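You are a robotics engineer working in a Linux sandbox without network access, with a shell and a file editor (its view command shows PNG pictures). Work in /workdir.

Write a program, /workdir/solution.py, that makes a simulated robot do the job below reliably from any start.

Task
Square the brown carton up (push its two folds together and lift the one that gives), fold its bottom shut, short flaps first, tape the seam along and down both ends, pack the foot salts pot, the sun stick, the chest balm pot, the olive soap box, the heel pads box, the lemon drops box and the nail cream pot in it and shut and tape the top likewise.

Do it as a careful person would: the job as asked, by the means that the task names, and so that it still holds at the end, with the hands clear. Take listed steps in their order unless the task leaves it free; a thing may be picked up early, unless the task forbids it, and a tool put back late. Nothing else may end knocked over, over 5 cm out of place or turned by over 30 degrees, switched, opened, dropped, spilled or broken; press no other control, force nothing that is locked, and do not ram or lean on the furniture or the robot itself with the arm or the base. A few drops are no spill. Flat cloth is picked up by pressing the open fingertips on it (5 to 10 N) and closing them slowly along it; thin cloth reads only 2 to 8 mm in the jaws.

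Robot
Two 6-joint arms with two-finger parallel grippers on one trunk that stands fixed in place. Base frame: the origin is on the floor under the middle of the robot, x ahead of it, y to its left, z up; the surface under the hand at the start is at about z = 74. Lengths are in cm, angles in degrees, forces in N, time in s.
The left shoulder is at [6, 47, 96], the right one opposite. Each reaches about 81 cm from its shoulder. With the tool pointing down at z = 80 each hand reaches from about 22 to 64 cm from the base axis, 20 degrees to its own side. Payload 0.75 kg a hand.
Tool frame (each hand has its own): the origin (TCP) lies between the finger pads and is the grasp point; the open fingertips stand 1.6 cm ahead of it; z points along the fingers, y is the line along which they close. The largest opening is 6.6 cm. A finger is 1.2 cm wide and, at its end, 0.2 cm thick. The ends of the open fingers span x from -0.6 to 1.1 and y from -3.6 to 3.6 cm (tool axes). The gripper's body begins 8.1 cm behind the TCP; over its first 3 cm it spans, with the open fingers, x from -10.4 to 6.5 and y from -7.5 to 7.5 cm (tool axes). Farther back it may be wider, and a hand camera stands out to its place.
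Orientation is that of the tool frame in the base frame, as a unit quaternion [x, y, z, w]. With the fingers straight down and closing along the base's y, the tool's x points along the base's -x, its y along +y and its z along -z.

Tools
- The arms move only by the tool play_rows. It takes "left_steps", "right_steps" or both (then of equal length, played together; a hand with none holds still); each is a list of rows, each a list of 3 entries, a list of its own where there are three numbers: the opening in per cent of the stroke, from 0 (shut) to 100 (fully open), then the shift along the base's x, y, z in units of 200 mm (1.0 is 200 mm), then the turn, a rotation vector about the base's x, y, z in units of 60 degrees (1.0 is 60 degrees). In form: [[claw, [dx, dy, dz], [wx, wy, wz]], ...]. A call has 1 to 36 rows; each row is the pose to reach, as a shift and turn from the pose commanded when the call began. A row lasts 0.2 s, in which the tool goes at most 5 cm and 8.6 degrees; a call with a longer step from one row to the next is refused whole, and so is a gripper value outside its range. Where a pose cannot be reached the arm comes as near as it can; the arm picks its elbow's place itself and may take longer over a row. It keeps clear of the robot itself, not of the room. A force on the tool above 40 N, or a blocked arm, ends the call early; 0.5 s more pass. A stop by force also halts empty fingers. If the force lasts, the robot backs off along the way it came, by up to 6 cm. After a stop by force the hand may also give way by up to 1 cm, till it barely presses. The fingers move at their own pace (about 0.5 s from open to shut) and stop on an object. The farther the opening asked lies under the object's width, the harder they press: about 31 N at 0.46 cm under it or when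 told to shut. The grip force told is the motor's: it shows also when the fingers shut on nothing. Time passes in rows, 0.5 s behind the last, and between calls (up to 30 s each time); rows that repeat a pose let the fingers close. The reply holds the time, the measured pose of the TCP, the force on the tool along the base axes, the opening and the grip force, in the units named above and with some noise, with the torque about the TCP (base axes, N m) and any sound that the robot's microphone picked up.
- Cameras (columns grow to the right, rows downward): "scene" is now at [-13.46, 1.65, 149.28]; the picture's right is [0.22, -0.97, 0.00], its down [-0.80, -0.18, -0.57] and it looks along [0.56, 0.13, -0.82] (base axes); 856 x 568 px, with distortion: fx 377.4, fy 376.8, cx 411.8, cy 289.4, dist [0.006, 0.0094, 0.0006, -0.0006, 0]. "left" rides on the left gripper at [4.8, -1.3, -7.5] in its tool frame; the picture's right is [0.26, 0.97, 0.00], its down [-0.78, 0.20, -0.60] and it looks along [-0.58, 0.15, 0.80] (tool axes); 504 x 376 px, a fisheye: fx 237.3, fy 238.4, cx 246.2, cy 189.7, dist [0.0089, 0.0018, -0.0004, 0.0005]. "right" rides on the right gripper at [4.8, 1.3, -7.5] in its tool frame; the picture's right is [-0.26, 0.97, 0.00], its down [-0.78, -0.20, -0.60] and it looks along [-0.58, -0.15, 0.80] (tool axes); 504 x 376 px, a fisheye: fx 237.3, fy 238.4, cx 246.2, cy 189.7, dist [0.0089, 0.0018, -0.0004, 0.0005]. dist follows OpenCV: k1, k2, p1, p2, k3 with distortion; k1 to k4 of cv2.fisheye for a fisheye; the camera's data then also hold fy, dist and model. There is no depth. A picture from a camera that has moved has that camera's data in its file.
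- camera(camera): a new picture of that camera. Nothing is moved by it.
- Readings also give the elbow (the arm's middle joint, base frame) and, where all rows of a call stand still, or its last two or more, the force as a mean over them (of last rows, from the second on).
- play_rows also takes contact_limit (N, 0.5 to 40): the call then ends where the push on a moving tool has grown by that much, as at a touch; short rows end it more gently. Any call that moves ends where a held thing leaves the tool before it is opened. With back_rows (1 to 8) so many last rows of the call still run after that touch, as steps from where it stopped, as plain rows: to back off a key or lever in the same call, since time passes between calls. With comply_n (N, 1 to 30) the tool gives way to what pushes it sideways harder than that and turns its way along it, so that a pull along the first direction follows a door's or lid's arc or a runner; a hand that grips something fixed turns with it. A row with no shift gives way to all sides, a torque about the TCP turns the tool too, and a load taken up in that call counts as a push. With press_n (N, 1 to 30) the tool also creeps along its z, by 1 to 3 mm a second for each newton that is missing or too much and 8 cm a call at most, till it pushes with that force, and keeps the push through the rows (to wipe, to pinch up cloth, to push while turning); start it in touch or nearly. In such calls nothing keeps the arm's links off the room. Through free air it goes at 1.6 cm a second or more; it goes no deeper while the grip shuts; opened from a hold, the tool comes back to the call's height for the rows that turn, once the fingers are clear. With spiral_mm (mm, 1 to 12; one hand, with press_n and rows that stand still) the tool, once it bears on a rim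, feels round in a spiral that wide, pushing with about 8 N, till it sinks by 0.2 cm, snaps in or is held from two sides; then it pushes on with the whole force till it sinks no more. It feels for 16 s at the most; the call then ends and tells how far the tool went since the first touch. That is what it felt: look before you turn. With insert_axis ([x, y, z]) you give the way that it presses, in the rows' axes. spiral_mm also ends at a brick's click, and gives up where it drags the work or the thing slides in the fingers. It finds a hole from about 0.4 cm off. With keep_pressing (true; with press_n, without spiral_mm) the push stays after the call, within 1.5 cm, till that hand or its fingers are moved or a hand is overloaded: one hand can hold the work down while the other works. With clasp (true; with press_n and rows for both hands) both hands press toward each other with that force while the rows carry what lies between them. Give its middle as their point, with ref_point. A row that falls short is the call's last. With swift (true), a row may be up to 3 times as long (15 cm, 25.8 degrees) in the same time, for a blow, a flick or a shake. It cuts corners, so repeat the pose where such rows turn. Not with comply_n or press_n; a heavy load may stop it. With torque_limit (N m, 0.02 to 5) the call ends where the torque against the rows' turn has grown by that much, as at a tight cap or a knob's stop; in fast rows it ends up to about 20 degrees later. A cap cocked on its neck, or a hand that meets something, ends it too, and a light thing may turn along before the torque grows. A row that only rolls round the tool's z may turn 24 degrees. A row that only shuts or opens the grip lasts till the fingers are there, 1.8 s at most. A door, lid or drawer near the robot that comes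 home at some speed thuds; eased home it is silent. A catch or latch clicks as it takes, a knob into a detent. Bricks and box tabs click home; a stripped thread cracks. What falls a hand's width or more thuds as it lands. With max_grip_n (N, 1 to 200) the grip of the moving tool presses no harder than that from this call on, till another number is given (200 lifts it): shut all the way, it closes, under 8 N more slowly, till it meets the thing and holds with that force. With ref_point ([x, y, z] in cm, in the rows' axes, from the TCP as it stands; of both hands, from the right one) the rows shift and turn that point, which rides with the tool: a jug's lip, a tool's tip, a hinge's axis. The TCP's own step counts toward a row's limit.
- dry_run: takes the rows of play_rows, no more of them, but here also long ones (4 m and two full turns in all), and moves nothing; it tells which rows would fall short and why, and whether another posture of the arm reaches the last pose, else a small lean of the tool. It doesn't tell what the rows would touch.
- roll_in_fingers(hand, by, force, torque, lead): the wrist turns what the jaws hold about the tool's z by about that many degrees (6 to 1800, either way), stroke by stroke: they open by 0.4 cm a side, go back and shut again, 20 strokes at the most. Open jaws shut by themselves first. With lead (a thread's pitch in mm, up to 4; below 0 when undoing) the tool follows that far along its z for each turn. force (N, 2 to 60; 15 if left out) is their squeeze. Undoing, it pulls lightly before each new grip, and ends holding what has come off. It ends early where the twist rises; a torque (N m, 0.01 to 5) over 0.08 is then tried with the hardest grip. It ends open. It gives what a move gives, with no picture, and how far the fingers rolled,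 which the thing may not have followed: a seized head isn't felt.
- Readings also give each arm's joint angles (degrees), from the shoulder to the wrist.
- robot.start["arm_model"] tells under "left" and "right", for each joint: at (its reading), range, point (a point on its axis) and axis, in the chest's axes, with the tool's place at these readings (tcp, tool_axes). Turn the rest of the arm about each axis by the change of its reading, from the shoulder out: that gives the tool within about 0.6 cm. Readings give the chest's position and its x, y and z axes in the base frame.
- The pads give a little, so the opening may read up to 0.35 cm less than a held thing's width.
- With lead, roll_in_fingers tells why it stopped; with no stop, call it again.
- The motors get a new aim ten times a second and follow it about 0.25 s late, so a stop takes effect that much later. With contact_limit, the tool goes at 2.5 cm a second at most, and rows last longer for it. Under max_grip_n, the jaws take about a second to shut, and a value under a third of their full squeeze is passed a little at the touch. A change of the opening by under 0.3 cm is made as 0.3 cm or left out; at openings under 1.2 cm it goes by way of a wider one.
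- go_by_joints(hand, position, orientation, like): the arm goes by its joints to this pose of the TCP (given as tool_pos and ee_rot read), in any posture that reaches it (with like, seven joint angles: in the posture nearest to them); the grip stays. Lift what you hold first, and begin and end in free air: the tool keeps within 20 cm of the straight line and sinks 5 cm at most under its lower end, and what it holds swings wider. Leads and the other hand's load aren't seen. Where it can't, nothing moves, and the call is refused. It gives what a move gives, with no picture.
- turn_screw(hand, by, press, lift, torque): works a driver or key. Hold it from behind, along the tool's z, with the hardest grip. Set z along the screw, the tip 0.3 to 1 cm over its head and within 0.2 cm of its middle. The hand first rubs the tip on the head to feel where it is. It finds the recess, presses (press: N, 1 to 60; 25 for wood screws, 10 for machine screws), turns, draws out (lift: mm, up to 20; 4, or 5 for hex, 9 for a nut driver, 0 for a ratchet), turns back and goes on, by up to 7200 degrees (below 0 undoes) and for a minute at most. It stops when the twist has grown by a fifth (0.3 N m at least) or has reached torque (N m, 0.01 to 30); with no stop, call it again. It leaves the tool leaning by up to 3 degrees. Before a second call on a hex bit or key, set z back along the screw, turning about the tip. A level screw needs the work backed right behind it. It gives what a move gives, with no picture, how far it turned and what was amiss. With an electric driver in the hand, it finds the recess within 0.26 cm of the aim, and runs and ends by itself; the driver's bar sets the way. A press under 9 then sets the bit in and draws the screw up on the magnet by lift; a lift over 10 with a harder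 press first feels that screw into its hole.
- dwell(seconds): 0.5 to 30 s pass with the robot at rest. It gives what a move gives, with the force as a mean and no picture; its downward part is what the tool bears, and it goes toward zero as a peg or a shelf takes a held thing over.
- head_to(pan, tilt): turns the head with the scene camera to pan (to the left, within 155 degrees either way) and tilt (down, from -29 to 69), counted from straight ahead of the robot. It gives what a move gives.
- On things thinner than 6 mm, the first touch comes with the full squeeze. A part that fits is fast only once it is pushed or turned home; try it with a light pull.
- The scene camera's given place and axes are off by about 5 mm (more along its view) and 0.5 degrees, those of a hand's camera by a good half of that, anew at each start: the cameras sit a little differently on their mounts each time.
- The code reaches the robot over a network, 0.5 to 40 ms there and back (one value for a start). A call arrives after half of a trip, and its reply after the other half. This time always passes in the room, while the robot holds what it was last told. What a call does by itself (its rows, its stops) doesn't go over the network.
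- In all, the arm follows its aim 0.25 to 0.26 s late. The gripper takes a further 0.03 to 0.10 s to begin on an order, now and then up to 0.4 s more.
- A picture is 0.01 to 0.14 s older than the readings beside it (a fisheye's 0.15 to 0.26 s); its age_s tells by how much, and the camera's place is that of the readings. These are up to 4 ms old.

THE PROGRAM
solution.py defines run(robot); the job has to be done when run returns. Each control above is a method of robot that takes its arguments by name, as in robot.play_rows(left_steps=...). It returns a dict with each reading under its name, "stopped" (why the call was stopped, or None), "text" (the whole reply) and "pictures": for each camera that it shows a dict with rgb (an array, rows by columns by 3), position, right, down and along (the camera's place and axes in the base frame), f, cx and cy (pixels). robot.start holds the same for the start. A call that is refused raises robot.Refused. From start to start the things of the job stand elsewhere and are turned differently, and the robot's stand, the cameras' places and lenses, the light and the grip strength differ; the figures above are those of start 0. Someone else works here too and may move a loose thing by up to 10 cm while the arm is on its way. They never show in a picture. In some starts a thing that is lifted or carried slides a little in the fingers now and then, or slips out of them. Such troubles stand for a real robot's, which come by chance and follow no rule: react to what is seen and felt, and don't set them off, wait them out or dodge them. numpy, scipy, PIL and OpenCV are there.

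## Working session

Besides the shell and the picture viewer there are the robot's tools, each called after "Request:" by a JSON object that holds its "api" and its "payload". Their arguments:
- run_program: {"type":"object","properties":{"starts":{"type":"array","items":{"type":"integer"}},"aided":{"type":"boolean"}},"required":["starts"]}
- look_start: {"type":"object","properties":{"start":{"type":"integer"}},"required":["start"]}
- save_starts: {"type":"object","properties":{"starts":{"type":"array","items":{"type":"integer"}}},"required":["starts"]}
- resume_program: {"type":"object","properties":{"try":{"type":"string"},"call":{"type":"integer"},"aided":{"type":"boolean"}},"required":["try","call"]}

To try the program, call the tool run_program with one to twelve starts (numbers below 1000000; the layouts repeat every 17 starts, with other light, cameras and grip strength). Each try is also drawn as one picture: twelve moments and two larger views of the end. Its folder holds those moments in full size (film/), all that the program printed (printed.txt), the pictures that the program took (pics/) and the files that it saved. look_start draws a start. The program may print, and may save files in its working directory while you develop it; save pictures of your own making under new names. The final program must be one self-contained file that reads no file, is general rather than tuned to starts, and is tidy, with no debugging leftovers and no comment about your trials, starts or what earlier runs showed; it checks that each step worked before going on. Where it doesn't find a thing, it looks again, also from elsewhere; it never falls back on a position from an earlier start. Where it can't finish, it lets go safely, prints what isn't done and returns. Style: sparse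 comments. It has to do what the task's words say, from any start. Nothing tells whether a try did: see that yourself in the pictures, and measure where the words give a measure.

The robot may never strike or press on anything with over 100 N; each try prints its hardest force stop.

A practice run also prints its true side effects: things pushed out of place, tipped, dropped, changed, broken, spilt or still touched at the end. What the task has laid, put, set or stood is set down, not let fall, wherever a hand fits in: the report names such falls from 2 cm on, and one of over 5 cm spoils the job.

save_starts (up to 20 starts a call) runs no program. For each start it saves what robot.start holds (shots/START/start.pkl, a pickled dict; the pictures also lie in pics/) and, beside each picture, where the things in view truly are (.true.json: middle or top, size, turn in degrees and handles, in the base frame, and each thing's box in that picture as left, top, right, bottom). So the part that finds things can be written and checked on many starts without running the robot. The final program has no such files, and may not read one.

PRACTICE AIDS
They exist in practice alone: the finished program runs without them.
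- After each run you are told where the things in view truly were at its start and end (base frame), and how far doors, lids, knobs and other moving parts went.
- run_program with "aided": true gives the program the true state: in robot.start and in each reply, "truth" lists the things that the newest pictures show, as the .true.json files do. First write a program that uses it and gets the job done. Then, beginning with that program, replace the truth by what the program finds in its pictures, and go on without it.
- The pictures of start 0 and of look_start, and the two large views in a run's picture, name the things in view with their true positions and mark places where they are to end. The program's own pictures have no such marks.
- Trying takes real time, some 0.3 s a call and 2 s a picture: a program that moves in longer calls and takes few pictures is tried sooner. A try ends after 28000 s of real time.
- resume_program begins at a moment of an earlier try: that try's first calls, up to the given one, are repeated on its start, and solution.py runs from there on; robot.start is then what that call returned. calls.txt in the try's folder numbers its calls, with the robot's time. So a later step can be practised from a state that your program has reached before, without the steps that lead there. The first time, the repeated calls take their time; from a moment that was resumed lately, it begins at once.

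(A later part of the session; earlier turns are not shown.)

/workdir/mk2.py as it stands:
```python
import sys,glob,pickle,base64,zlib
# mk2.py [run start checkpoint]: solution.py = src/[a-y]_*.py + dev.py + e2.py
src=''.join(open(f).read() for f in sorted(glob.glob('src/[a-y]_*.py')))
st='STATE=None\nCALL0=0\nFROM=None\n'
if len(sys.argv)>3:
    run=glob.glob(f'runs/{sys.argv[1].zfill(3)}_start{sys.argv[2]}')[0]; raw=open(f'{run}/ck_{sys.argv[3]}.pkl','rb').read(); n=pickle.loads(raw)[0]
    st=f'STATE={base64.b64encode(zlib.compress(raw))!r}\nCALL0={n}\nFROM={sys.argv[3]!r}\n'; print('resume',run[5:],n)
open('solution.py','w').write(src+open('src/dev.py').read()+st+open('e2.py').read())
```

```bash
cd /workdir && wc -l src/*.py e2.py mk2.py L.py && cat src/a_geom.py src/b_space.py
```

```text
    90 src/a_geom.py
   174 src/b_space.py
   318 src/c_arm.py
    87 src/d_fit.py
   102 src/dev.py
   128 src/e_calib.py
   219 src/f_items.py
   133 src/f_shell.py
   130 src/g_bench.py
   205 src/h_goods.py
   203 src/i_fold.py
   121 src/j_tape.py
    62 src/k_turn.py
    78 src/l_pack.py
     6 src/m_job.py
    23 e2.py
     8 mk2.py
    96 L.py
  2183 total
"""Squares up, folds, tapes, packs and seals a carton with two soft arms. Units: cm, degrees, N."""
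import copy
import functools
import itertools
import math
import time
from collections import namedtuple

import cv2
import numpy as np
from scipy.optimize import least_squares
from scipy.spatial.distance import cdist
from scipy.spatial.transform import Rotation

SIDE = {'left': 1, 'right': -1}
X, Y, Z = np.eye(3)
Pose = namedtuple('Pose', 'p R grip push', defaults=(None, None))


class Failed(Exception):
    pass


# ---------------------------------------------------------------- geometry

def vec(*a):
    return np.array(a, float)


def unit(v):
    return np.asarray(v, float) / np.linalg.norm(v)


def sin(a):
    return np.sin(np.radians(a))


def cos(a):
    return np.cos(np.radians(a))


def atan(y, x):
    return np.degrees(np.arctan2(y, x))


def wrap(a, period=360):
    return (a + period / 2) % period - period / 2


def turn(rotvec):
    return Rotation.from_rotvec(np.radians(rotvec)).as_matrix()


def turn_of(R):
    return np.degrees(Rotation.from_matrix(R).as_rotvec())


def rx(a):
    c, s = math.cos(math.radians(a)), math.sin(math.radians(a))
    return np.array([[1, 0, 0], [0, c, -s], [0, s, c]])


def ry(a):
    c, s = math.cos(math.radians(a)), math.sin(math.radians(a))
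    return np.array([[c, 0, s], [0, 1, 0], [-s, 0, c]])


def rz(a):
    c, s = math.cos(math.radians(a)), math.sin(math.radians(a))
    return np.array([[c, -s, 0], [s, c, 0], [0, 0, 1]])


def frame(z, y):
    z = unit(z)
    y = unit(y - z * (y @ z))
    return np.column_stack([np.cross(y, z), y, z])


DOWN = frame(-Z, Y)
TIP = 1.6


def tip_at(point, R, grip=None, push=None):
    return Pose(np.asarray(point, float) - TIP * R[:, 2], R, grip, push)


def shifted(pose, by):
    return pose._replace(p=pose.p + by)




# ---------------------------------------------------------------- clearance

TABLE, BOARD = 74.0, 74.9
Block = namedtuple('Block', 'centre axes half')
CUBE = np.array(list(itertools.product((-1, 1), repeat=3)))
PALM = np.array([(x, y, -9.6, 1.5) for x in (-1, 1) for y in np.linspace(-5.8, 5.8, 6)] +
                [(3, 0, -9.6, 1.6), (5.1, 0, -8.4, 1.9), (-5, 0, -13.5, 1.6), (-8.4, 0, -12, 2.5), (-10, 0, -13.3, 2.5),
                 (0, 0, -13, 3.2), (0, 0, -16.5, 3.4), (0, 0, -20, 3.8)])
FINGERS = np.array([(x * (.5 + .13 * d), y * (.1 + .2 * d), TIP - d, .1 + .2 * d)
                    for d in (.1, 1, 2, 3.2, 4.6, 6.4) for y in (1, -1) for x in (1, -1)])


def between_corners(low, high):
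    return Block((vec(*low) + high) / 2, np.eye(3), (vec(*high) - low) / 2)


def furniture(middle):
    """Table, platform, the arms' feet and the booth's walls, for a booth round that y."""
    return [between_corners(*corners) for corners in (
        ((-50, -99, 0), (120, 99, TABLE)), ((-50, -99, 0), (18.8, 99, 83.3)),
        ((0, 40, 0), (13, 54, 99)), ((0, -54, 0), (13, -40, 99)),
        ((-50, middle + 62.5, 0), (120, 150, 200)), ((-50, -150, 0), (120, middle - 62.5, 200)))]


def hand_balls(pose, grip, fingers=True):
    """The hand as balls, each a row of its middle and radius."""
    balls = np.vstack([PALM, FINGERS + np.outer(np.sign(FINGERS[:, 1]), (0, grip / 2, 0, 0))]) if fingers else PALM
    return carried(balls, pose)


def carried(balls, pose):
    return np.column_stack([pose.p + balls[:, :3] @ pose.R.T, balls[:, 3]])


def padded(balls):
    """All but the fingers keep some more distance."""
    return balls + np.outer(balls[:, 3] > 1.45, (0, 0, 0, .7))


def gap(balls, blocks):
    if not blocks:
        return np.inf
    centre, axes, half = map(np.array, zip(*blocks))
    d = np.abs((balls[:, :3] - centre[:, None]) @ axes) - half[:, None]
    return (np.sqrt((np.maximum(d, 0) ** 2).sum(2)) + np.minimum(d.max(2), 0) - balls[:, 3]).min()


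def gap_between(a, b):
    return (cdist(a[:, :3], b[:, :3]) - a[:, 3:] - b[:, 3]).min()


def route(free, a, b, detour):
    """Joint postures from a to b between which the arm is free, or None. The detour is the last resort."""
    def clear(u, v):
        n = math.ceil(np.abs(v - u).max() / 2.5) + 1
        return all(free(u + (v - u) * i / n) for i in sorted(range(1, n), key=lambda i: -(i & -i)))

    def length(*way):
        return np.linalg.norm(np.diff([a, *way, b], axis=0) * (2, 2, 2, 1, 1, .5), axis=1).sum()

    if clear(a, b):
        return [b]
    rng = np.random.default_rng(0)
    spread = rng.uniform(6, 35, (500, 1)) * (1, 1, 1, 1.3, 1.3, 1.5)
    vias = a + (b - a) * rng.uniform(-.1, 1.1, (500, 1)).clip(0, 1) + rng.normal(0, spread)
    from_a, to_b = [], []
    for via in sorted(filter(free, [*vias, *detour]), key=length):
        first, second = clear(a, via), clear(via, b)
        if first and second:
            return [via, b]
        from_a += [via] * first
        to_b += [via] * second
        if min(len(from_a), len(to_b)) > 15:
            break
    for u, v in sorted(itertools.product(from_a[:20], to_b[:20]), key=lambda pair: length(*pair)):
        if clear(u, v):
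            return [u, v, b]
    way, rest = [a], [*from_a[:3], *filter(free, detour), *to_b[:3], b]
    while rest:
        reached = [i for i, via in enumerate(rest) if clear(way[-1], via)]
        if not reached:
            return None
        way, rest = way + [rest[reached[-1]]], rest[reached[-1] + 1:]
    return way[1:]


# ---------------------------------------------------------------- cameras

UNSEEN = .4


def lens(side):
    """A hand camera's place and axes (right, down, along) in the tool frame."""
    k = SIDE[side]
    return vec(4.8, -1.3 * k, -7.5), upright(np.column_stack([(.26 * k, .97, 0), (-.78, .2 * k, -.6), (-.58, .15 * k, .8)]))


def upright(axes):
    u, _, v = np.linalg.svd(axes)
    return u @ v


def disc(radius):
    return cv2.getStructuringElement(cv2.MORPH_ELLIPSE, (2 * radius + 1,) * 2)


class View:
    def __init__(self, picture, wood=None):
        self.rgb, self.wood, self.hues = picture['rgb'], wood, {}
        self.p = vec(*picture['position'])
        self.R = upright(np.column_stack([picture[k] for k in ('right', 'down', 'along')]))
        self.focal = vec(picture['f'], picture['fy'])
        self.middle = vec(picture['cx'], picture['cy'])
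        self.dist = vec(*picture['dist'])
        self.fisheye = picture['model'] == 'fisheye'
        level = np.log(cv2.GaussianBlur(self.rgb.astype(np.float32), (0, 0), .7) + 12)
        red, green, blue = np.moveaxis(level, -1, 0)
        self.tone = np.dstack([level.mean(2), 2 * (red - green), 1.5 * (green - blue)])
        dark = self.rgb.max(2) < .36 * np.percentile(self.rgb.max(2), 90)
        self.clear = 1 - cv2.dilate(cv2.morphologyEx(dark.astype(np.uint8), cv2.MORPH_OPEN, disc(5)), disc(3))

    def slopes(self):
        dx, dy = (cv2.Sobel(self.tone, cv2.CV_32F, *order, scale=1 / 8) * self.clear[..., None] for order in ((1, 0), (0, 1)))
        return np.dstack([(dx * dx).sum(2), (dx * dy).sum(2), (dy * dy).sum(2)])

    def shares(self):
        return hue_maps(self, self.wood)

    def hue(self, names):
        """How far each pixel has one of these hues; where something else is in front, that is left open."""
        if names not in self.hues:
            share = sum(self.shares[name] for name in names) + UNSEEN * sum(self.shares[name] for name in GAUDY - set(names))
            self.hues[names] = np.where(self.clear, share, np.float32(UNSEEN))
        return self.hues[names]

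    def hide(self, *blocks):
        for block in blocks:
            corners = block.centre + (CUBE * block.half) @ block.axes.T
            if ((corners - self.p) @ self.R[:, 2] > 1).all():
                cv2.fillConvexPoly(self.clear, cv2.convexHull(self.project(corners).astype(np.int32)), 0)

    def nudged(self, error):
        return self.p + error[:3], turn(error[3:]) @ self.R

    def project(self, points, eye=None):
        p, R = eye or (self.p, self.R)
        x, y, z = np.moveaxis((np.asarray(points, float) - p) @ R, -1, 0)
        k = self.dist
        if self.fisheye:
            r = np.hypot(x, y) + 1e-9
            t = np.arctan2(r, z)
            s = t * (1 + t ** 2 * (k[0] + t ** 2 * (k[1] + t ** 2 * (k[2] + t ** 2 * k[3])))) / r
            u, v = x * s, y * s
        else:
            x, y = x / np.maximum(z, 1e-3), y / np.maximum(z, 1e-3)
            r2 = np.minimum(x * x + y * y, 4)
            s = 1 + r2 * (k[0] + r2 * (k[1] + r2 * k[4]))
            u = x * s + 2 * k[2] * x * y + k[3] * (r2 + 2 * x * x)
            v = y * s + k[2] * (r2 + 2 * y * y) + 2 * k[3] * x * y
        return np.stack([u, v], -1) * self.focal + self.middle

    def rays(self, pixels):
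        K = np.array([[self.focal[0], 0, self.middle[0]], [0, self.focal[1], self.middle[1]], [0, 0, 1]])
        undo = cv2.fisheye.undistortPoints if self.fisheye else cv2.undistortPoints
        flat = undo(np.asarray(pixels, float).reshape(-1, 1, 2), K, self.dist)[:, 0]
        return np.column_stack([flat, np.ones(len(flat))]) @ self.R.T

    def on_level(self, pixels, z):
        d = self.rays(pixels)
        return self.p + d * ((z - self.p[2]) / d[:, 2:])
```

```bash
cd /workdir && cat src/c_arm.py
```

```text
# ---------------------------------------------------------------- arms

LOW = vec(-175, -104, 14, -175, -105, -175)
HIGH = vec(175, 70, 178, 175, 126, 175)
FRICTION = vec(.13, .66, .38, .15, .18, .2)
STIFFNESS = np.radians(vec(80, 220, 220, 55, 125, 9))
STROKE = 6.59
SPEED, SPIN = 3.5, 7.5
STRAIGHT_WRIST = 9
PICTURE_AGE = .3


def forward(side, q):
    """Tool position, tool axes and the six joints' axes and places."""
    k = -SIDE[side]
    R0 = rz(k * q[0])
    R1 = R0 @ ry(q[1])
    R2 = R1 @ ry(q[2])
    R3 = R2 @ rz(k * q[3])
    R5 = R3 @ ry(q[4]) @ rz(k * q[5])
    shoulder = vec(6, -47 * k, 96)
    elbow = shoulder + R1 @ (5.955, 0, 30)
    wrist = elbow + 30 * R2[:, 2]
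    axes = np.array([k * Z, R0[:, 1], R0[:, 1], k * R2[:, 2], R3[:, 1], k * R5[:, 2]])
    return wrist + 20 * R5[:, 2], R5, axes, np.array([shoulder, shoulder, elbow, wrist, wrist, wrist])


def inverse(side, p, R):
    """The joint angles that reach a pose, with the wrist bent either way."""
    w = p - 20 * R[:, 2] - vec(6, 47 * SIDE[side], 96)
    upper, fore = 30.585, 30.0
    c = (w @ w - upper ** 2 - fore ** 2) / (2 * upper * fore)
    if c > 1:
        return []
    bend = math.degrees(math.acos(max(-1, c)))
    q0 = atan(w[1], w[0])
    q1 = atan(math.hypot(w[0], w[1]), w[2]) - atan(fore * sin(bend), upper + fore * cos(bend)) - 11.22
    q2 = bend + 11.22
    M = (rz(q0) @ ry(q1 + q2)).T @ R
    q3, q4, q5 = atan(M[1, 2], M[0, 2]), atan(math.hypot(M[0, 2], M[1, 2]), M[2, 2]), atan(M[2, 1], -M[2, 0])
    k = -SIDE[side]
    return [vec(k * q0, q1, q2, k * q3 + flip, sign * q4, k * q5 + flip) for sign, flip in ((1, 0), (-1, 180))]


def room(q):
    return min((q - LOW).min(), (HIGH - q).min())


def between(a, b, t):
    push = None
    if a.push is not None or b.push is not None:
        f0, f1 = (np.zeros(3) if e.push is None else e.push[0] for e in (a, b))
        push = f0 + (f1 - f0) * t, (b.push or a.push)[1]
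    return Pose(a.p + (b.p - a.p) * t, turn(turn_of(b.R @ a.R.T) * t) @ a.R, b.grip, push)


def pushing(pose):
    return 0 if pose.push is None else np.linalg.norm(pose.push[0])


def steps_between(a, b, speed=SPEED, spin=SPIN):
    return max(1, math.ceil(max(np.linalg.norm(b.p - a.p) / speed, np.linalg.norm(turn_of(b.R @ a.R.T)) / spin) - 1e-6))


def filled(way):
    return [between(a, b, t) for a, b in zip(way, way[1:]) for t in np.linspace(0, 1, steps_between(a, b) + 1)[1:]]


class Arm:
    """One arm. Poses are true ones; commands lead them by the sag, friction and push that the soft joints need."""

    def __init__(self, side, reading):
        self.side, self.sign = side, SIDE[side]
        self.offset, self.mount, self.bias = np.zeros((3, 6))
        self.empty()
        self.read(reading)
        self.grip = self.opening
        self.restart()

    def empty(self):
        self.load, self.span, self.holds = None, 0, np.zeros((0, 4))

    def read(self, reading):
        self.joints = np.delete(vec(*reading[self.side + '_joint angles']), 2)
        self.opening = reading[self.side + '_opening']

    def restart(self):
        self.sent = Pose(*forward(self.side, self.joints - self.sag(self.joints))[:2])
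        self.q, self.aim, self.slip, self.adrift = self.joints, self.pose, np.zeros(6), True

    def pose_at(self, q):
        return Pose(*forward(self.side, q + self.offset)[:2])

    @property
    def pose(self):
        return self.pose_at(self.joints)

    @property
    def tip(self):
        return self.pose.p + TIP * self.pose.R[:, 2]

    def postures(self, pose, least=0):
        return [q for q in (wrap(q - self.offset) for q in inverse(self.side, pose.p, pose.R)) if room(q) > least]

    def posture(self, pose, near, least=0):
        return min(self.postures(pose, least), key=lambda q: np.abs(q - near).max(), default=None)

    def follow(self, q, way):
        """The postures along poses that come after q, and how far they stay from the joints' ends and from a flip."""
        postures, least = [q], room(q)
        for pose in filled([self.pose_at(q), *way]):
            following = self.posture(pose, q, -180)
            if following is None or following[4] * q[4] < 0:
                return postures, -99
            least, q = min(least, room(following), 45 - np.abs(following - q).max()), following
            postures.append(q)
        return postures, least

    def balls(self, q, grip=None):
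        p, R, _, places = forward(self.side, q + self.offset)
        forearm = np.column_stack([places[2] + np.outer(np.arange(7) / 7, places[3] - places[2]), [5.3] + [3.8] * 6])
        pose = Pose(p, R)
        return np.vstack([hand_balls(pose, max(self.span, self.grip if grip is None else grip)), forearm, carried(self.holds, pose)])

    def eye(self, view, joints, errors=None):
        """Where the hand's camera truly was for a view."""
        offset, mount = (self.offset, self.mount) if errors is None else (errors[:6], errors[6:])
        (p0, R0), (p, R) = forward(self.side, joints)[:2], forward(self.side, joints + offset)[:2]
        return p + R @ (R0.T @ (view.p - p0) + mount[:3]), R @ turn(mount[3:]) @ R0.T @ view.R

    def give(self, q, force, point):
        """How far the joints yield to a force on a point of the tool."""
        p, R, axes, places = forward(self.side, q + self.offset)
        return np.cross(axes, p + R @ point - places) @ force / 100 / STIFFNESS

    def sag(self, q):
        sag = self.bias + vec(0, .026 * (q[1] - 8), .25, 0, 0, 0)
        return sag if self.load is None else sag + self.give(q, -self.load[0] * Z, self.load[1])

    def command(self, pose):
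        q = self.posture(pose, self.q, -3)
        self.slip = np.clip(self.slip + (q - self.q) / .25, -1, 1)
        self.q, self.aim = q, pose
        if pose.grip is not None:
            self.grip = pose.grip
        lead = FRICTION * self.slip - self.sag(q)
        if pose.push is not None:
            lead += self.give(q, *pose.push)
        return Pose(*forward(self.side, q + lead)[:2], self.grip)

    def learn(self):
        """In free air: takes the error that is left into the bias, and returns it in cm."""
        error = self.joints - self.q
        if np.abs(error).max() < 6:
            self.bias = self.bias + error
            self.slip = np.where(np.abs(error) > .15, -np.sign(error), self.slip)
        return np.linalg.norm(self.pose.p - self.aim.p)


class Body:
    def __init__(self, robot):
        self.robot = robot
        self.arms = {side: Arm(side, robot.start) for side in SIDE}
        self.left, self.right = self.arms['left'], self.arms['right']
        self.head = np.zeros(6)
        self.furniture = furniture(0)
        self.things, self.wood = {}, {}
        self.sounds = []

    def other(self, arm):
        return self.right if arm is self.left else self.left

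    def obstacles(self, *but):
        return self.furniture + [block for name, block in self.things.items() if name not in but]

    def take(self, reply):
        cut_short = bool(reply['stopped']) or any('out of reach' in key for key in reply)
        for arm in self.arms.values():
            arm.read(reply)
            if cut_short:
                arm.restart()
        self.sounds += str(reply.get('heard') or '').replace(',', ' ').split()
        return not cut_short

    def go(self, speed=SPEED, spin=SPIN, hold=0, options=None, **ways):
        """Moves straight through poses, given for left, right or both. Ways of equal length keep step."""
        ways = {s: [self.arms[s].aim] + ([w] if isinstance(w, Pose) else list(w)) for s, w in ways.items()}
        counts = {s: [max(steps_between(a, b, speed, spin), math.ceil((pushing(b) - pushing(a)) / 3))
                      for a, b in zip(w, w[1:])] for s, w in ways.items()}
        if len({len(w) for w in ways.values()}) == 1:
            counts = dict.fromkeys(ways, np.max(list(counts.values()), 0))
        poses = {s: [between(a, b, (i + 1) / n) if i + 1 < n else b for a, b, n in zip(w, w[1:], counts[s]) for i in range(n)]
                 for s, w in ways.items()}
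        for s, way in poses.items():
            for pose in way:
                if not self.arms[s].postures(pose, -3):
                    raise Failed(f'the {s} arm does not reach {pose.p.round()}')
        last = {s: self.arms[s].sent for s in ways}
        rows = []
        for i in range(max(map(len, poses.values())) + hold):
            now = {s: self.arms[s].command(w[min(i, len(w) - 1)]) for s, w in poses.items()}
            n = max(steps_between(last[s], now[s], 4.9, 8.4) for s in now)
            rows += [{s: between(last[s], now[s], (j + 1) / n) for s in now} for j in range(n)]
            last = now
        return all(self.play(rows[i:i + 36], options or {}) for i in range(0, len(rows), 36))

    def move(self, arm, way, **how):
        return self.go(**{arm.side: way}, **how)

    def grip(self, arm, opening, options=None):
        """Moves the fingers only, and waits till they are there."""
        arm.grip, arm.aim = opening, arm.aim._replace(grip=opening)
        self.play([{arm.side: arm.sent._replace(grip=opening)}] * 2, options or {})

    def play(self, rows, options):
        steps = {}
        for side in rows[0]:
            sent = self.arms[side].sent
            steps[side + '_steps'] = [[float(np.clip(100 * r[side].grip / STROKE, 0, 100)),
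                                       ((r[side].p - sent.p) / 20).tolist(),
                                       (turn_of(r[side].R @ sent.R.T) / 60).tolist()] for r in rows]
        reply = self.robot.play_rows(**steps, **options)
        for side, row in rows[-1].items():
            self.arms[side].sent = row
        return self.take(reply)

    def settle(self, *arms, within=.2):
        for _ in range(2):
            off = [arm for arm in arms if arm.learn() > within]
            if not off:
                break
            self.go(**{arm.side: arm.aim for arm in off})

    def hop(self, arm, q):
        """A short move by the joints: it crosses the straight wrist, and makes the commanded pose known again."""
        p, R = forward(arm.side, q)[:2]
        try:
            done = self.take(self.robot.go_by_joints(hand=arm.side, position=p.tolist(), like=np.insert(q, 2, 0).tolist(),
                                                     orientation=Rotation.from_matrix(R).as_quat().tolist()))
        except self.robot.Refused:
            return False
        if done:
            arm.sent, arm.q, arm.aim, arm.bias, arm.adrift = Pose(p, R), q, arm.pose_at(q), np.zeros(6), False
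        return done

    def fit_postures(self, arm, pose, ahead):
        """The postures at a pose that suit the poses ahead, the best first."""
        walls, options = self.furniture[-4:], []
        for q in arm.postures(pose):
            postures, least = arm.follow(q, ahead)
            if least > 0 and min(gap(arm.balls(posture), walls) for posture in postures[::2]) > .5:
                options.append((np.abs(q - arm.q).max() / 40 + 2 * (q[4] * arm.q[4] < 0) - min(least, 15), q))
        return [q for _, q in sorted(options, key=lambda option: option[0])]

    def stops_to(self, arm, goal, grip):
        blocks, other = self.obstacles(), self.other(arm).balls(self.other(arm).q)

        def clearance(q):
            balls = arm.balls(q, grip)
            return min(gap(balls, blocks), gap_between(balls, other) - 1)

        ends = [(q, clearance(q) - .3) for q in (arm.q, goal)]

        def free(q):
            most, pace = (10, 3) if abs(q[4]) < STRAIGHT_WRIST else (3, 15)
            need = min(most, *(least + np.abs(q - end).max() / pace for end, least in ends))
            return room(q) > min(2, room(arm.q), room(goal)) - .1 and clearance(q) > need

        def rising(q):
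            raised = [arm.posture(shifted(arm.pose_at(q), up * Z), q) for up in (8, 16)]
            return [via for via in raised if via is not None] + [vec(q0, -20, 80, *q[3:]) for q0 in (q[0], 15)]

        return route(free, arm.q, goal, rising(arm.q) + rising(goal)[::-1])

    def travel(self, arm, pose, ahead=()):
        """Goes to a pose round everything that is known."""
        grip = arm.grip if pose.grip is None else pose.grip
        for goal in self.fit_postures(arm, pose, ahead):
            if np.abs(goal - arm.q).max() < .5 and grip == arm.grip:
                return
            stops = self.stops_to(arm, goal, grip)
            if stops:
                break
        else:
            raise Failed(f'the {arm.side} arm finds no way to {pose.p.round()}')
        way = [a + (b - a) * t for a, b in zip([arm.q] + stops, stops)
               for t in np.linspace(0, 1, math.ceil(np.abs(b - a).max() / 1.5) + 1)[1:]] or [goal]
        if np.abs(goal - arm.q).max() > 30:
            arm.bias = np.zeros(6)
        if not self.along(arm, way, grip):
            raise Failed(f'the {arm.side} arm was stopped on its way')
        if arm.adrift:
            self.hop(arm, goal)
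        self.move(arm, pose)

    def along(self, arm, way, grip):
        poses, last = [], arm.q
        for q, following in zip(way, way[1:] + [None]):
            if following is not None and abs(q[4]) < STRAIGHT_WRIST:
                continue
            pose = arm.pose_at(q)._replace(grip=grip)
            if q[4] * last[4] < 0 or np.abs(q - last).max() > 14:
                if (poses and not self.move(arm, poses)) or not self.hop(arm, q):
                    return False
                poses, last = [], q
            elif following is None or abs(following[4]) < STRAIGHT_WRIST or np.abs(following - last).max() > 12 or \
                    steps_between(arm.pose_at(last), arm.pose_at(following), 4.4, 8) > 1:
                poses, last = poses + [pose], q
        return not poses or self.move(arm, poses, speed=4.5, spin=8.1)

    def look(self, arm=None):
        camera = arm.side if arm else 'scene'
        time.sleep(PICTURE_AGE)
        view = View(self.robot.camera(camera=camera)['pictures'][camera], self.wood.get(camera))
        view.p, view.R = arm.eye(view, arm.joints) if arm else view.nudged(self.head)
        return view
```

```bash
cd /workdir && cat src/d_fit.py src/e_calib.py
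```

```text
# ---------------------------------------------------------------- fitting edges to pictures

STEP, LINE, EITHER = 0, 1, 2
Edges = namedtuple('Edges', 'points kind')
Sketch = namedtuple('Sketch', 'view pixels kind shown')


def edges(lines):
    """Cuts lines (start, end, kind, number of pieces) into pieces, each with its start, middle and end."""
    points = [np.add(a, np.subtract(b, a) * ((np.arange(n)[:, None] + (0, .5, 1)) / n)[..., None]) for a, b, _, n in lines]
    return Edges(np.concatenate(points), np.repeat([line[2] for line in lines], [line[3] for line in lines]))


def sketch(view, pieces, shown=1, eye=None):
    p, R = eye or (view.p, view.R)
    return Sketch(view, view.project(pieces.points, eye), pieces.kind, shown * ((pieces.points[:, 1] - p) @ R[:, 2] > 3))


def responses(drawn, reach):
    """For each piece, its normal, and how much the picture looks like its edge at each half pixel's offset."""
    a, middle, b = np.moveaxis(drawn.pixels, 1, 0)
    length = np.linalg.norm(b - a, axis=1)
    normal = (b - a)[:, ::-1] * (1, -1) / (length[:, None] + 1e-6)
    t = np.linspace(-.85, .85, 8)[:, None]
    along = middle[:, None] + (b - a)[:, None] * t / 2 + ((a + b) / 2 - middle)[:, None] * t ** 2
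    offsets = np.arange(-reach - 3, reach + 3.1, .5)
    grid = (along[:, :, None] + normal[:, None, None] * offsets[:, None]).astype(np.float32).reshape(-1, len(offsets), 2)
    seen = cv2.remap(drawn.view.clear, grid, None, cv2.INTER_NEAREST).reshape(len(a), 8, -1)
    tone = cv2.remap(drawn.view.tone, grid, None, cv2.INTER_LINEAR).reshape(len(a), 8, -1, 3)
    seen = seen[:, :, :-12] * seen[:, :, 12:]
    step = np.linalg.norm(((tone[:, :, 8:-4] - tone[:, :, 4:-8]) * seen[..., None]).mean(1), axis=2) * 1.3
    light = tone[..., 0]
    line = ((np.minimum(light[:, :, :-12], light[:, :, 12:]) - light[:, :, 6:-6]) * seen).mean(1).clip(0) * 2
    strength = np.choose(drawn.kind[:, None], [step, line, np.maximum(step, 1.5 * line)])
    near = cv2.dilate(strength, np.ones((1, 11), np.uint8)) + 1e-4
    weight = drawn.shown * np.clip(length / 8, 0, 1)
    return normal, (strength / near) ** 3 * near / (near + .08) * weight[:, None]


def linearised(model, x, spread, reach):
    drawn = model(x)
    normal, table = map(np.vstack, zip(*(responses(d, reach) for d in drawn)))
    middles = [np.vstack([d.pixels[:, 1] for d in sketches])
               for sketches in [drawn] + [model(x + .05 * step) for step in np.diag(spread)]]
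    return ((np.array(middles[1:]) - middles[0]) * normal).sum(2).T / .05, table.astype(np.float32)


def search(model, guess, spread, reach=24):
    """The numbers, near a guess, with which the model's edges lie best on the pictures, and each piece's score."""
    rng = np.random.default_rng(0)
    guess, spread = np.asarray(guess, float), np.asarray(spread, float)
    x, one = guess, np.eye(len(guess))
    for limit, size in ((reach, 3000), (7, 400)):
        J, table = linearised(model, x, spread, limit)
        used = table.max(1) > 0
        if not used.any():
            break
        J, table = J[used], np.pad(table[used], ((0, 0), (1, 1)))
        stiffness = J.T @ J / len(J)
        crowd = rng.multivariate_normal(0 * x, np.linalg.inv(one + stiffness / (limit / 2.5) ** 2), size)
        for blur in np.repeat(np.geomspace(limit / 6, .6, 5), 2):
            soft = cv2.GaussianBlur(table, (0, 1), 2 * blur) * (1 + blur) ** .5
            at = np.clip(np.rint(2 * (crowd @ J.T + limit) + 1), 0, table.shape[1] - 1).astype(int)
            score = soft[np.arange(len(J)), at].sum(1) - .5 * ((crowd + (x - guess) / spread) ** 2).sum(1)
            best = crowd[np.argsort(-score)[:40]]
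            jitter = rng.multivariate_normal(0 * x, np.linalg.inv(4 * one + stiffness / blur ** 2 * len(x)), 400)
            crowd = np.vstack([best, best[(40 * rng.random(400) ** 2).astype(int)] + jitter])
        x = x + best[:5].mean(0) * spread
    return refine(model, x, guess, spread)


def refine(model, x, guess, spread, rounds=3):
    offsets = np.arange(-4, 4.1, .5)
    for _ in range(rounds):
        J, table = linearised(model, x, spread, 4)
        near = table * np.exp(-offsets ** 2 / 18)
        peak = near.argmax(1)
        around = table ** 2 * (np.abs(offsets - offsets[peak, None]) < 1.1)
        off = around @ offsets / (around.sum(1) + 1e-9)
        step = np.zeros(len(x))
        for _ in range(4):
            score = table[np.arange(len(table)), peak] / (1 + (off - J @ step) ** 2 / 2)
            step = np.linalg.solve(J.T * score @ J + np.eye(len(x)), J.T * score @ off - (x - guess) / spread)
        x = x + step * spread
    return x, score


# ---------------------------------------------------------------- finding the bench, and the arms' own errors

SURVEY = [(15, 22, 93, 60, 78, 4), (13, 28, 89, 57, 81, 86), (40, -13, 150, 125, 25, 55), (71, 40, 54, -17, 92, 57),
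          (80, 20, 88, -37, 78, 14), (80, 38, 63, -50, 88, -130), (28, 21, 82, 20, 79, -100)]
ARM_ERRORS = vec(1, 1, 1, 2, 2, 6, .3, .3, .3, .3, .3, .3)
HEAD_ERRORS = np.full(6, .6)


def placed(pieces, x, y, yaw, z=0):
    return pieces._replace(points=pieces.points @ rz(yaw).T + (x, y, z))


def joined(*parts):
    return Edges(*map(np.concatenate, zip(*parts)))


BOARD_EDGES = edges([line for s in (1, -1) for line in (((17 * s, -47, BOARD), (17 * s, 47, BOARD), STEP, 30),
                                                        ((-17, 47 * s, BOARD), (17, 47 * s, BOARD), STEP, 11))])
FLAT_EDGES = edges([line for s in (1, -1) for line in (
    ((5.8 * s, 3.58, 76.05), (12.3 * s, 3.58, 76.05), LINE, 2),
    ((4.68 * s, 4, 76.25), (4.68 * s, 18, 75.6), LINE, 4), ((5.09 * s, 3, 76.25), (5.09 * s, -18, 76.07), LINE, 6),
    ((12.4 * s, 4, 76.25), (12.4 * s, 18, 75.6), EITHER, 4), ((12.75 * s, 3, 76.25), (12.75 * s, -18, 76.07), EITHER, 6))]
    + [((-12.4, 18.52, 75.6), (12.4, 18.52, 75.6), EITHER, 8), ((-12.7, -18.4, 76.07), (12.7, -18.4, 76.07), EITHER, 8)])


def best_search(model, guesses, spread, reach=24):
    return max((search(model, guess, spread, reach) for guess in guesses), key=lambda found: found[1].sum())


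def find_bench(view):
    """The places (x, y, yaw) of the board and of the flat carton on it."""
    def in_sight(pieces):
        return [sketch(view, pieces, pieces.points[:, 1, 0] > 23.5)]

    both = joined(BOARD_EDGES, FLAT_EDGES)
    guesses = [(x, y, 0) for x in (35, 39, 43) for y in (-7, -2, 3)]
    near = best_search(lambda x: in_sight(placed(both, *x)), guesses, (3, 3, 3))[0]
    board, score = search(lambda x: in_sight(placed(BOARD_EDGES, *x)), near, (1, 1, 1), 10)
    if score.mean() < .2:
        raise Failed('the packing board is not to be seen')
    return board, find_flat(view, board)


def find_flat(view, near):
    guesses = [near + (x, y, 0) for x in (0, -6, 6) for y in (0, -6, 6)]
    flat, score = best_search(lambda x: [sketch(view, placed(FLAT_EDGES, *x))], guesses, (3, 3, 4))
    if score.mean() < .12:
        raise Failed('the flat carton is not to be seen')
    return flat


def find_sheet(view):
    """The instruction sheet, which leans back behind the board."""
    axes, half = ry(29.4), vec(.2, 21, 15)
    middle = 15 * axes[:, 2] + 74.3 * Z
    a, b, c, d = (middle + axes @ (half * (0, i, k)) for i, k in ((-1, -1), (1, -1), (1, 1), (-1, 1)))
    outline = edges([(a, b, STEP, 12), (b, c, STEP, 9), (c, d, STEP, 12), (d, a, STEP, 9)])
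    guesses = [(x, y, 0) for x in (60, 66, 72) for y in range(-20, 21, 8)]
    (x, y, yaw), score = best_search(lambda x: [sketch(view, placed(outline, *x))], guesses, (4, 4, 8), 30)
    if score.mean() < .2:
        raise Failed('the instruction sheet is not to be seen')
    return Block(rz(yaw) @ middle + (x, y, 0), rz(yaw) @ axes, half)


def ring(x, y, z, radius, count, kind):
    a = (np.arange(count)[:, None] + (0, .5, 1)) * 360 / count
    return Edges(np.stack([x + radius * cos(a), y + radius * sin(a), z + 0 * a], -1), np.full(count, kind))


GUN_EDGES = joined(ring(3.75, .95, 80.3, 5.4, 14, STEP), ring(3.75, .95, 80.3, 3.67, 12, EITHER), edges([
    ((-15.3, -3, 79.3), (-2.7, -3, 79.3), STEP, 6), ((-15.3, -.7, 79.3), (-2.7, -.7, 79.3), STEP, 6),
    ((-15.3, -3, 79.3), (-15.3, -.7, 79.3), STEP, 1), ((-2.7, -3, 79.3), (-2.7, -.7, 79.3), STEP, 1)]))
GUN_PARTS = {'gun handle': ((-15.6, -3.5, 75.5), (-2, -.3, 79.6)), 'gun roll': ((-1.8, -4.6, 75), (9.3, 6.5, 80.5)),
             'gun head': ((8, -6.6, 75), (15.8, 2, 80.6))}


def find_gun(views, near, spread=(3, 3, 5), offsets=(0, -6, 6)):
    guesses = [near + (x, y, 0) for x in offsets for y in offsets]
    gun, score = best_search(lambda x: [sketch(view, placed(GUN_EDGES, *x)) for view in views], guesses, spread)
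    return gun if score.mean() > .2 else None


def gun_blocks(gun):
    blocks = {name: between_corners(*corners) for name, corners in GUN_PARTS.items()}
    return {name: Block(rz(gun[2]) @ b.centre + (*gun[:2], 0), rz(gun[2]), b.half) for name, b in blocks.items()}


def arm_errors(arm, shots, bench):
    """First guess of an arm's joint offsets and camera mount, from where each of its views was truly taken."""
    eyes = []
    for view, joints in shots:
        roll = forward(arm.side, joints)[1][:, 2]
        error, score = best_search(lambda x: [sketch(view, bench, eye=view.nudged(x))],
                                   [np.r_[0, 0, 0, roll * a] for a in (0, -8, 8)], (1, 1, 1, 3, 3, 3), 30)
        if score.sum() > 22:
            eyes.append((view, joints, view.nudged(error)))
    if len(eyes) < 4:
        raise Failed(f'the {arm.side} camera does not make out the bench')

    def misfit(x):
        pairs = [(arm.eye(view, joints, x), seen) for view, joints, seen in eyes]
        return np.concatenate([x / ARM_ERRORS] + [np.r_[(a[0] - b[0]) / .2, turn_of(a[1] @ b[1].T) / .4] for a, b in pairs])

    return least_squares(misfit, np.zeros(12), loss='soft_l1').x


def fit_errors(body, scene, shots, board, flat):
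    """Sets the errors of both arms and of the scene camera so that all views agree; returns the board's place."""
    def bench(x):
        return joined(placed(BOARD_EDGES, *x[:3]), placed(FLAT_EDGES, *x[3:6]))

    def model(x):
        pieces = bench(x)
        return [sketch(scene, pieces, eye=scene.nudged(x[6:12]))] + [
            sketch(view, pieces, eye=arm.eye(view, joints, errors))
            for arm, errors in ((body.left, x[12:24]), (body.right, x[24:])) for view, joints in shots[arm.side]]

    guess = np.r_[board, flat, np.zeros(30)]
    spread = np.r_[np.full(6, 2), HEAD_ERRORS, ARM_ERRORS, ARM_ERRORS]
    x = np.concatenate([guess[:12]] + [arm_errors(arm, shots[arm.side], bench(guess)) for arm in (body.left, body.right)])
    x, score = refine(model, x, guess, spread, 6)
    body.head = x[6:12]
    for arm, errors in ((body.left, x[12:24]), (body.right, x[24:])):
        arm.offset, arm.mount = errors[:6], errors[6:]
        arm.aim = arm.pose_at(arm.q)
    return x[:3], x[3:6]
```

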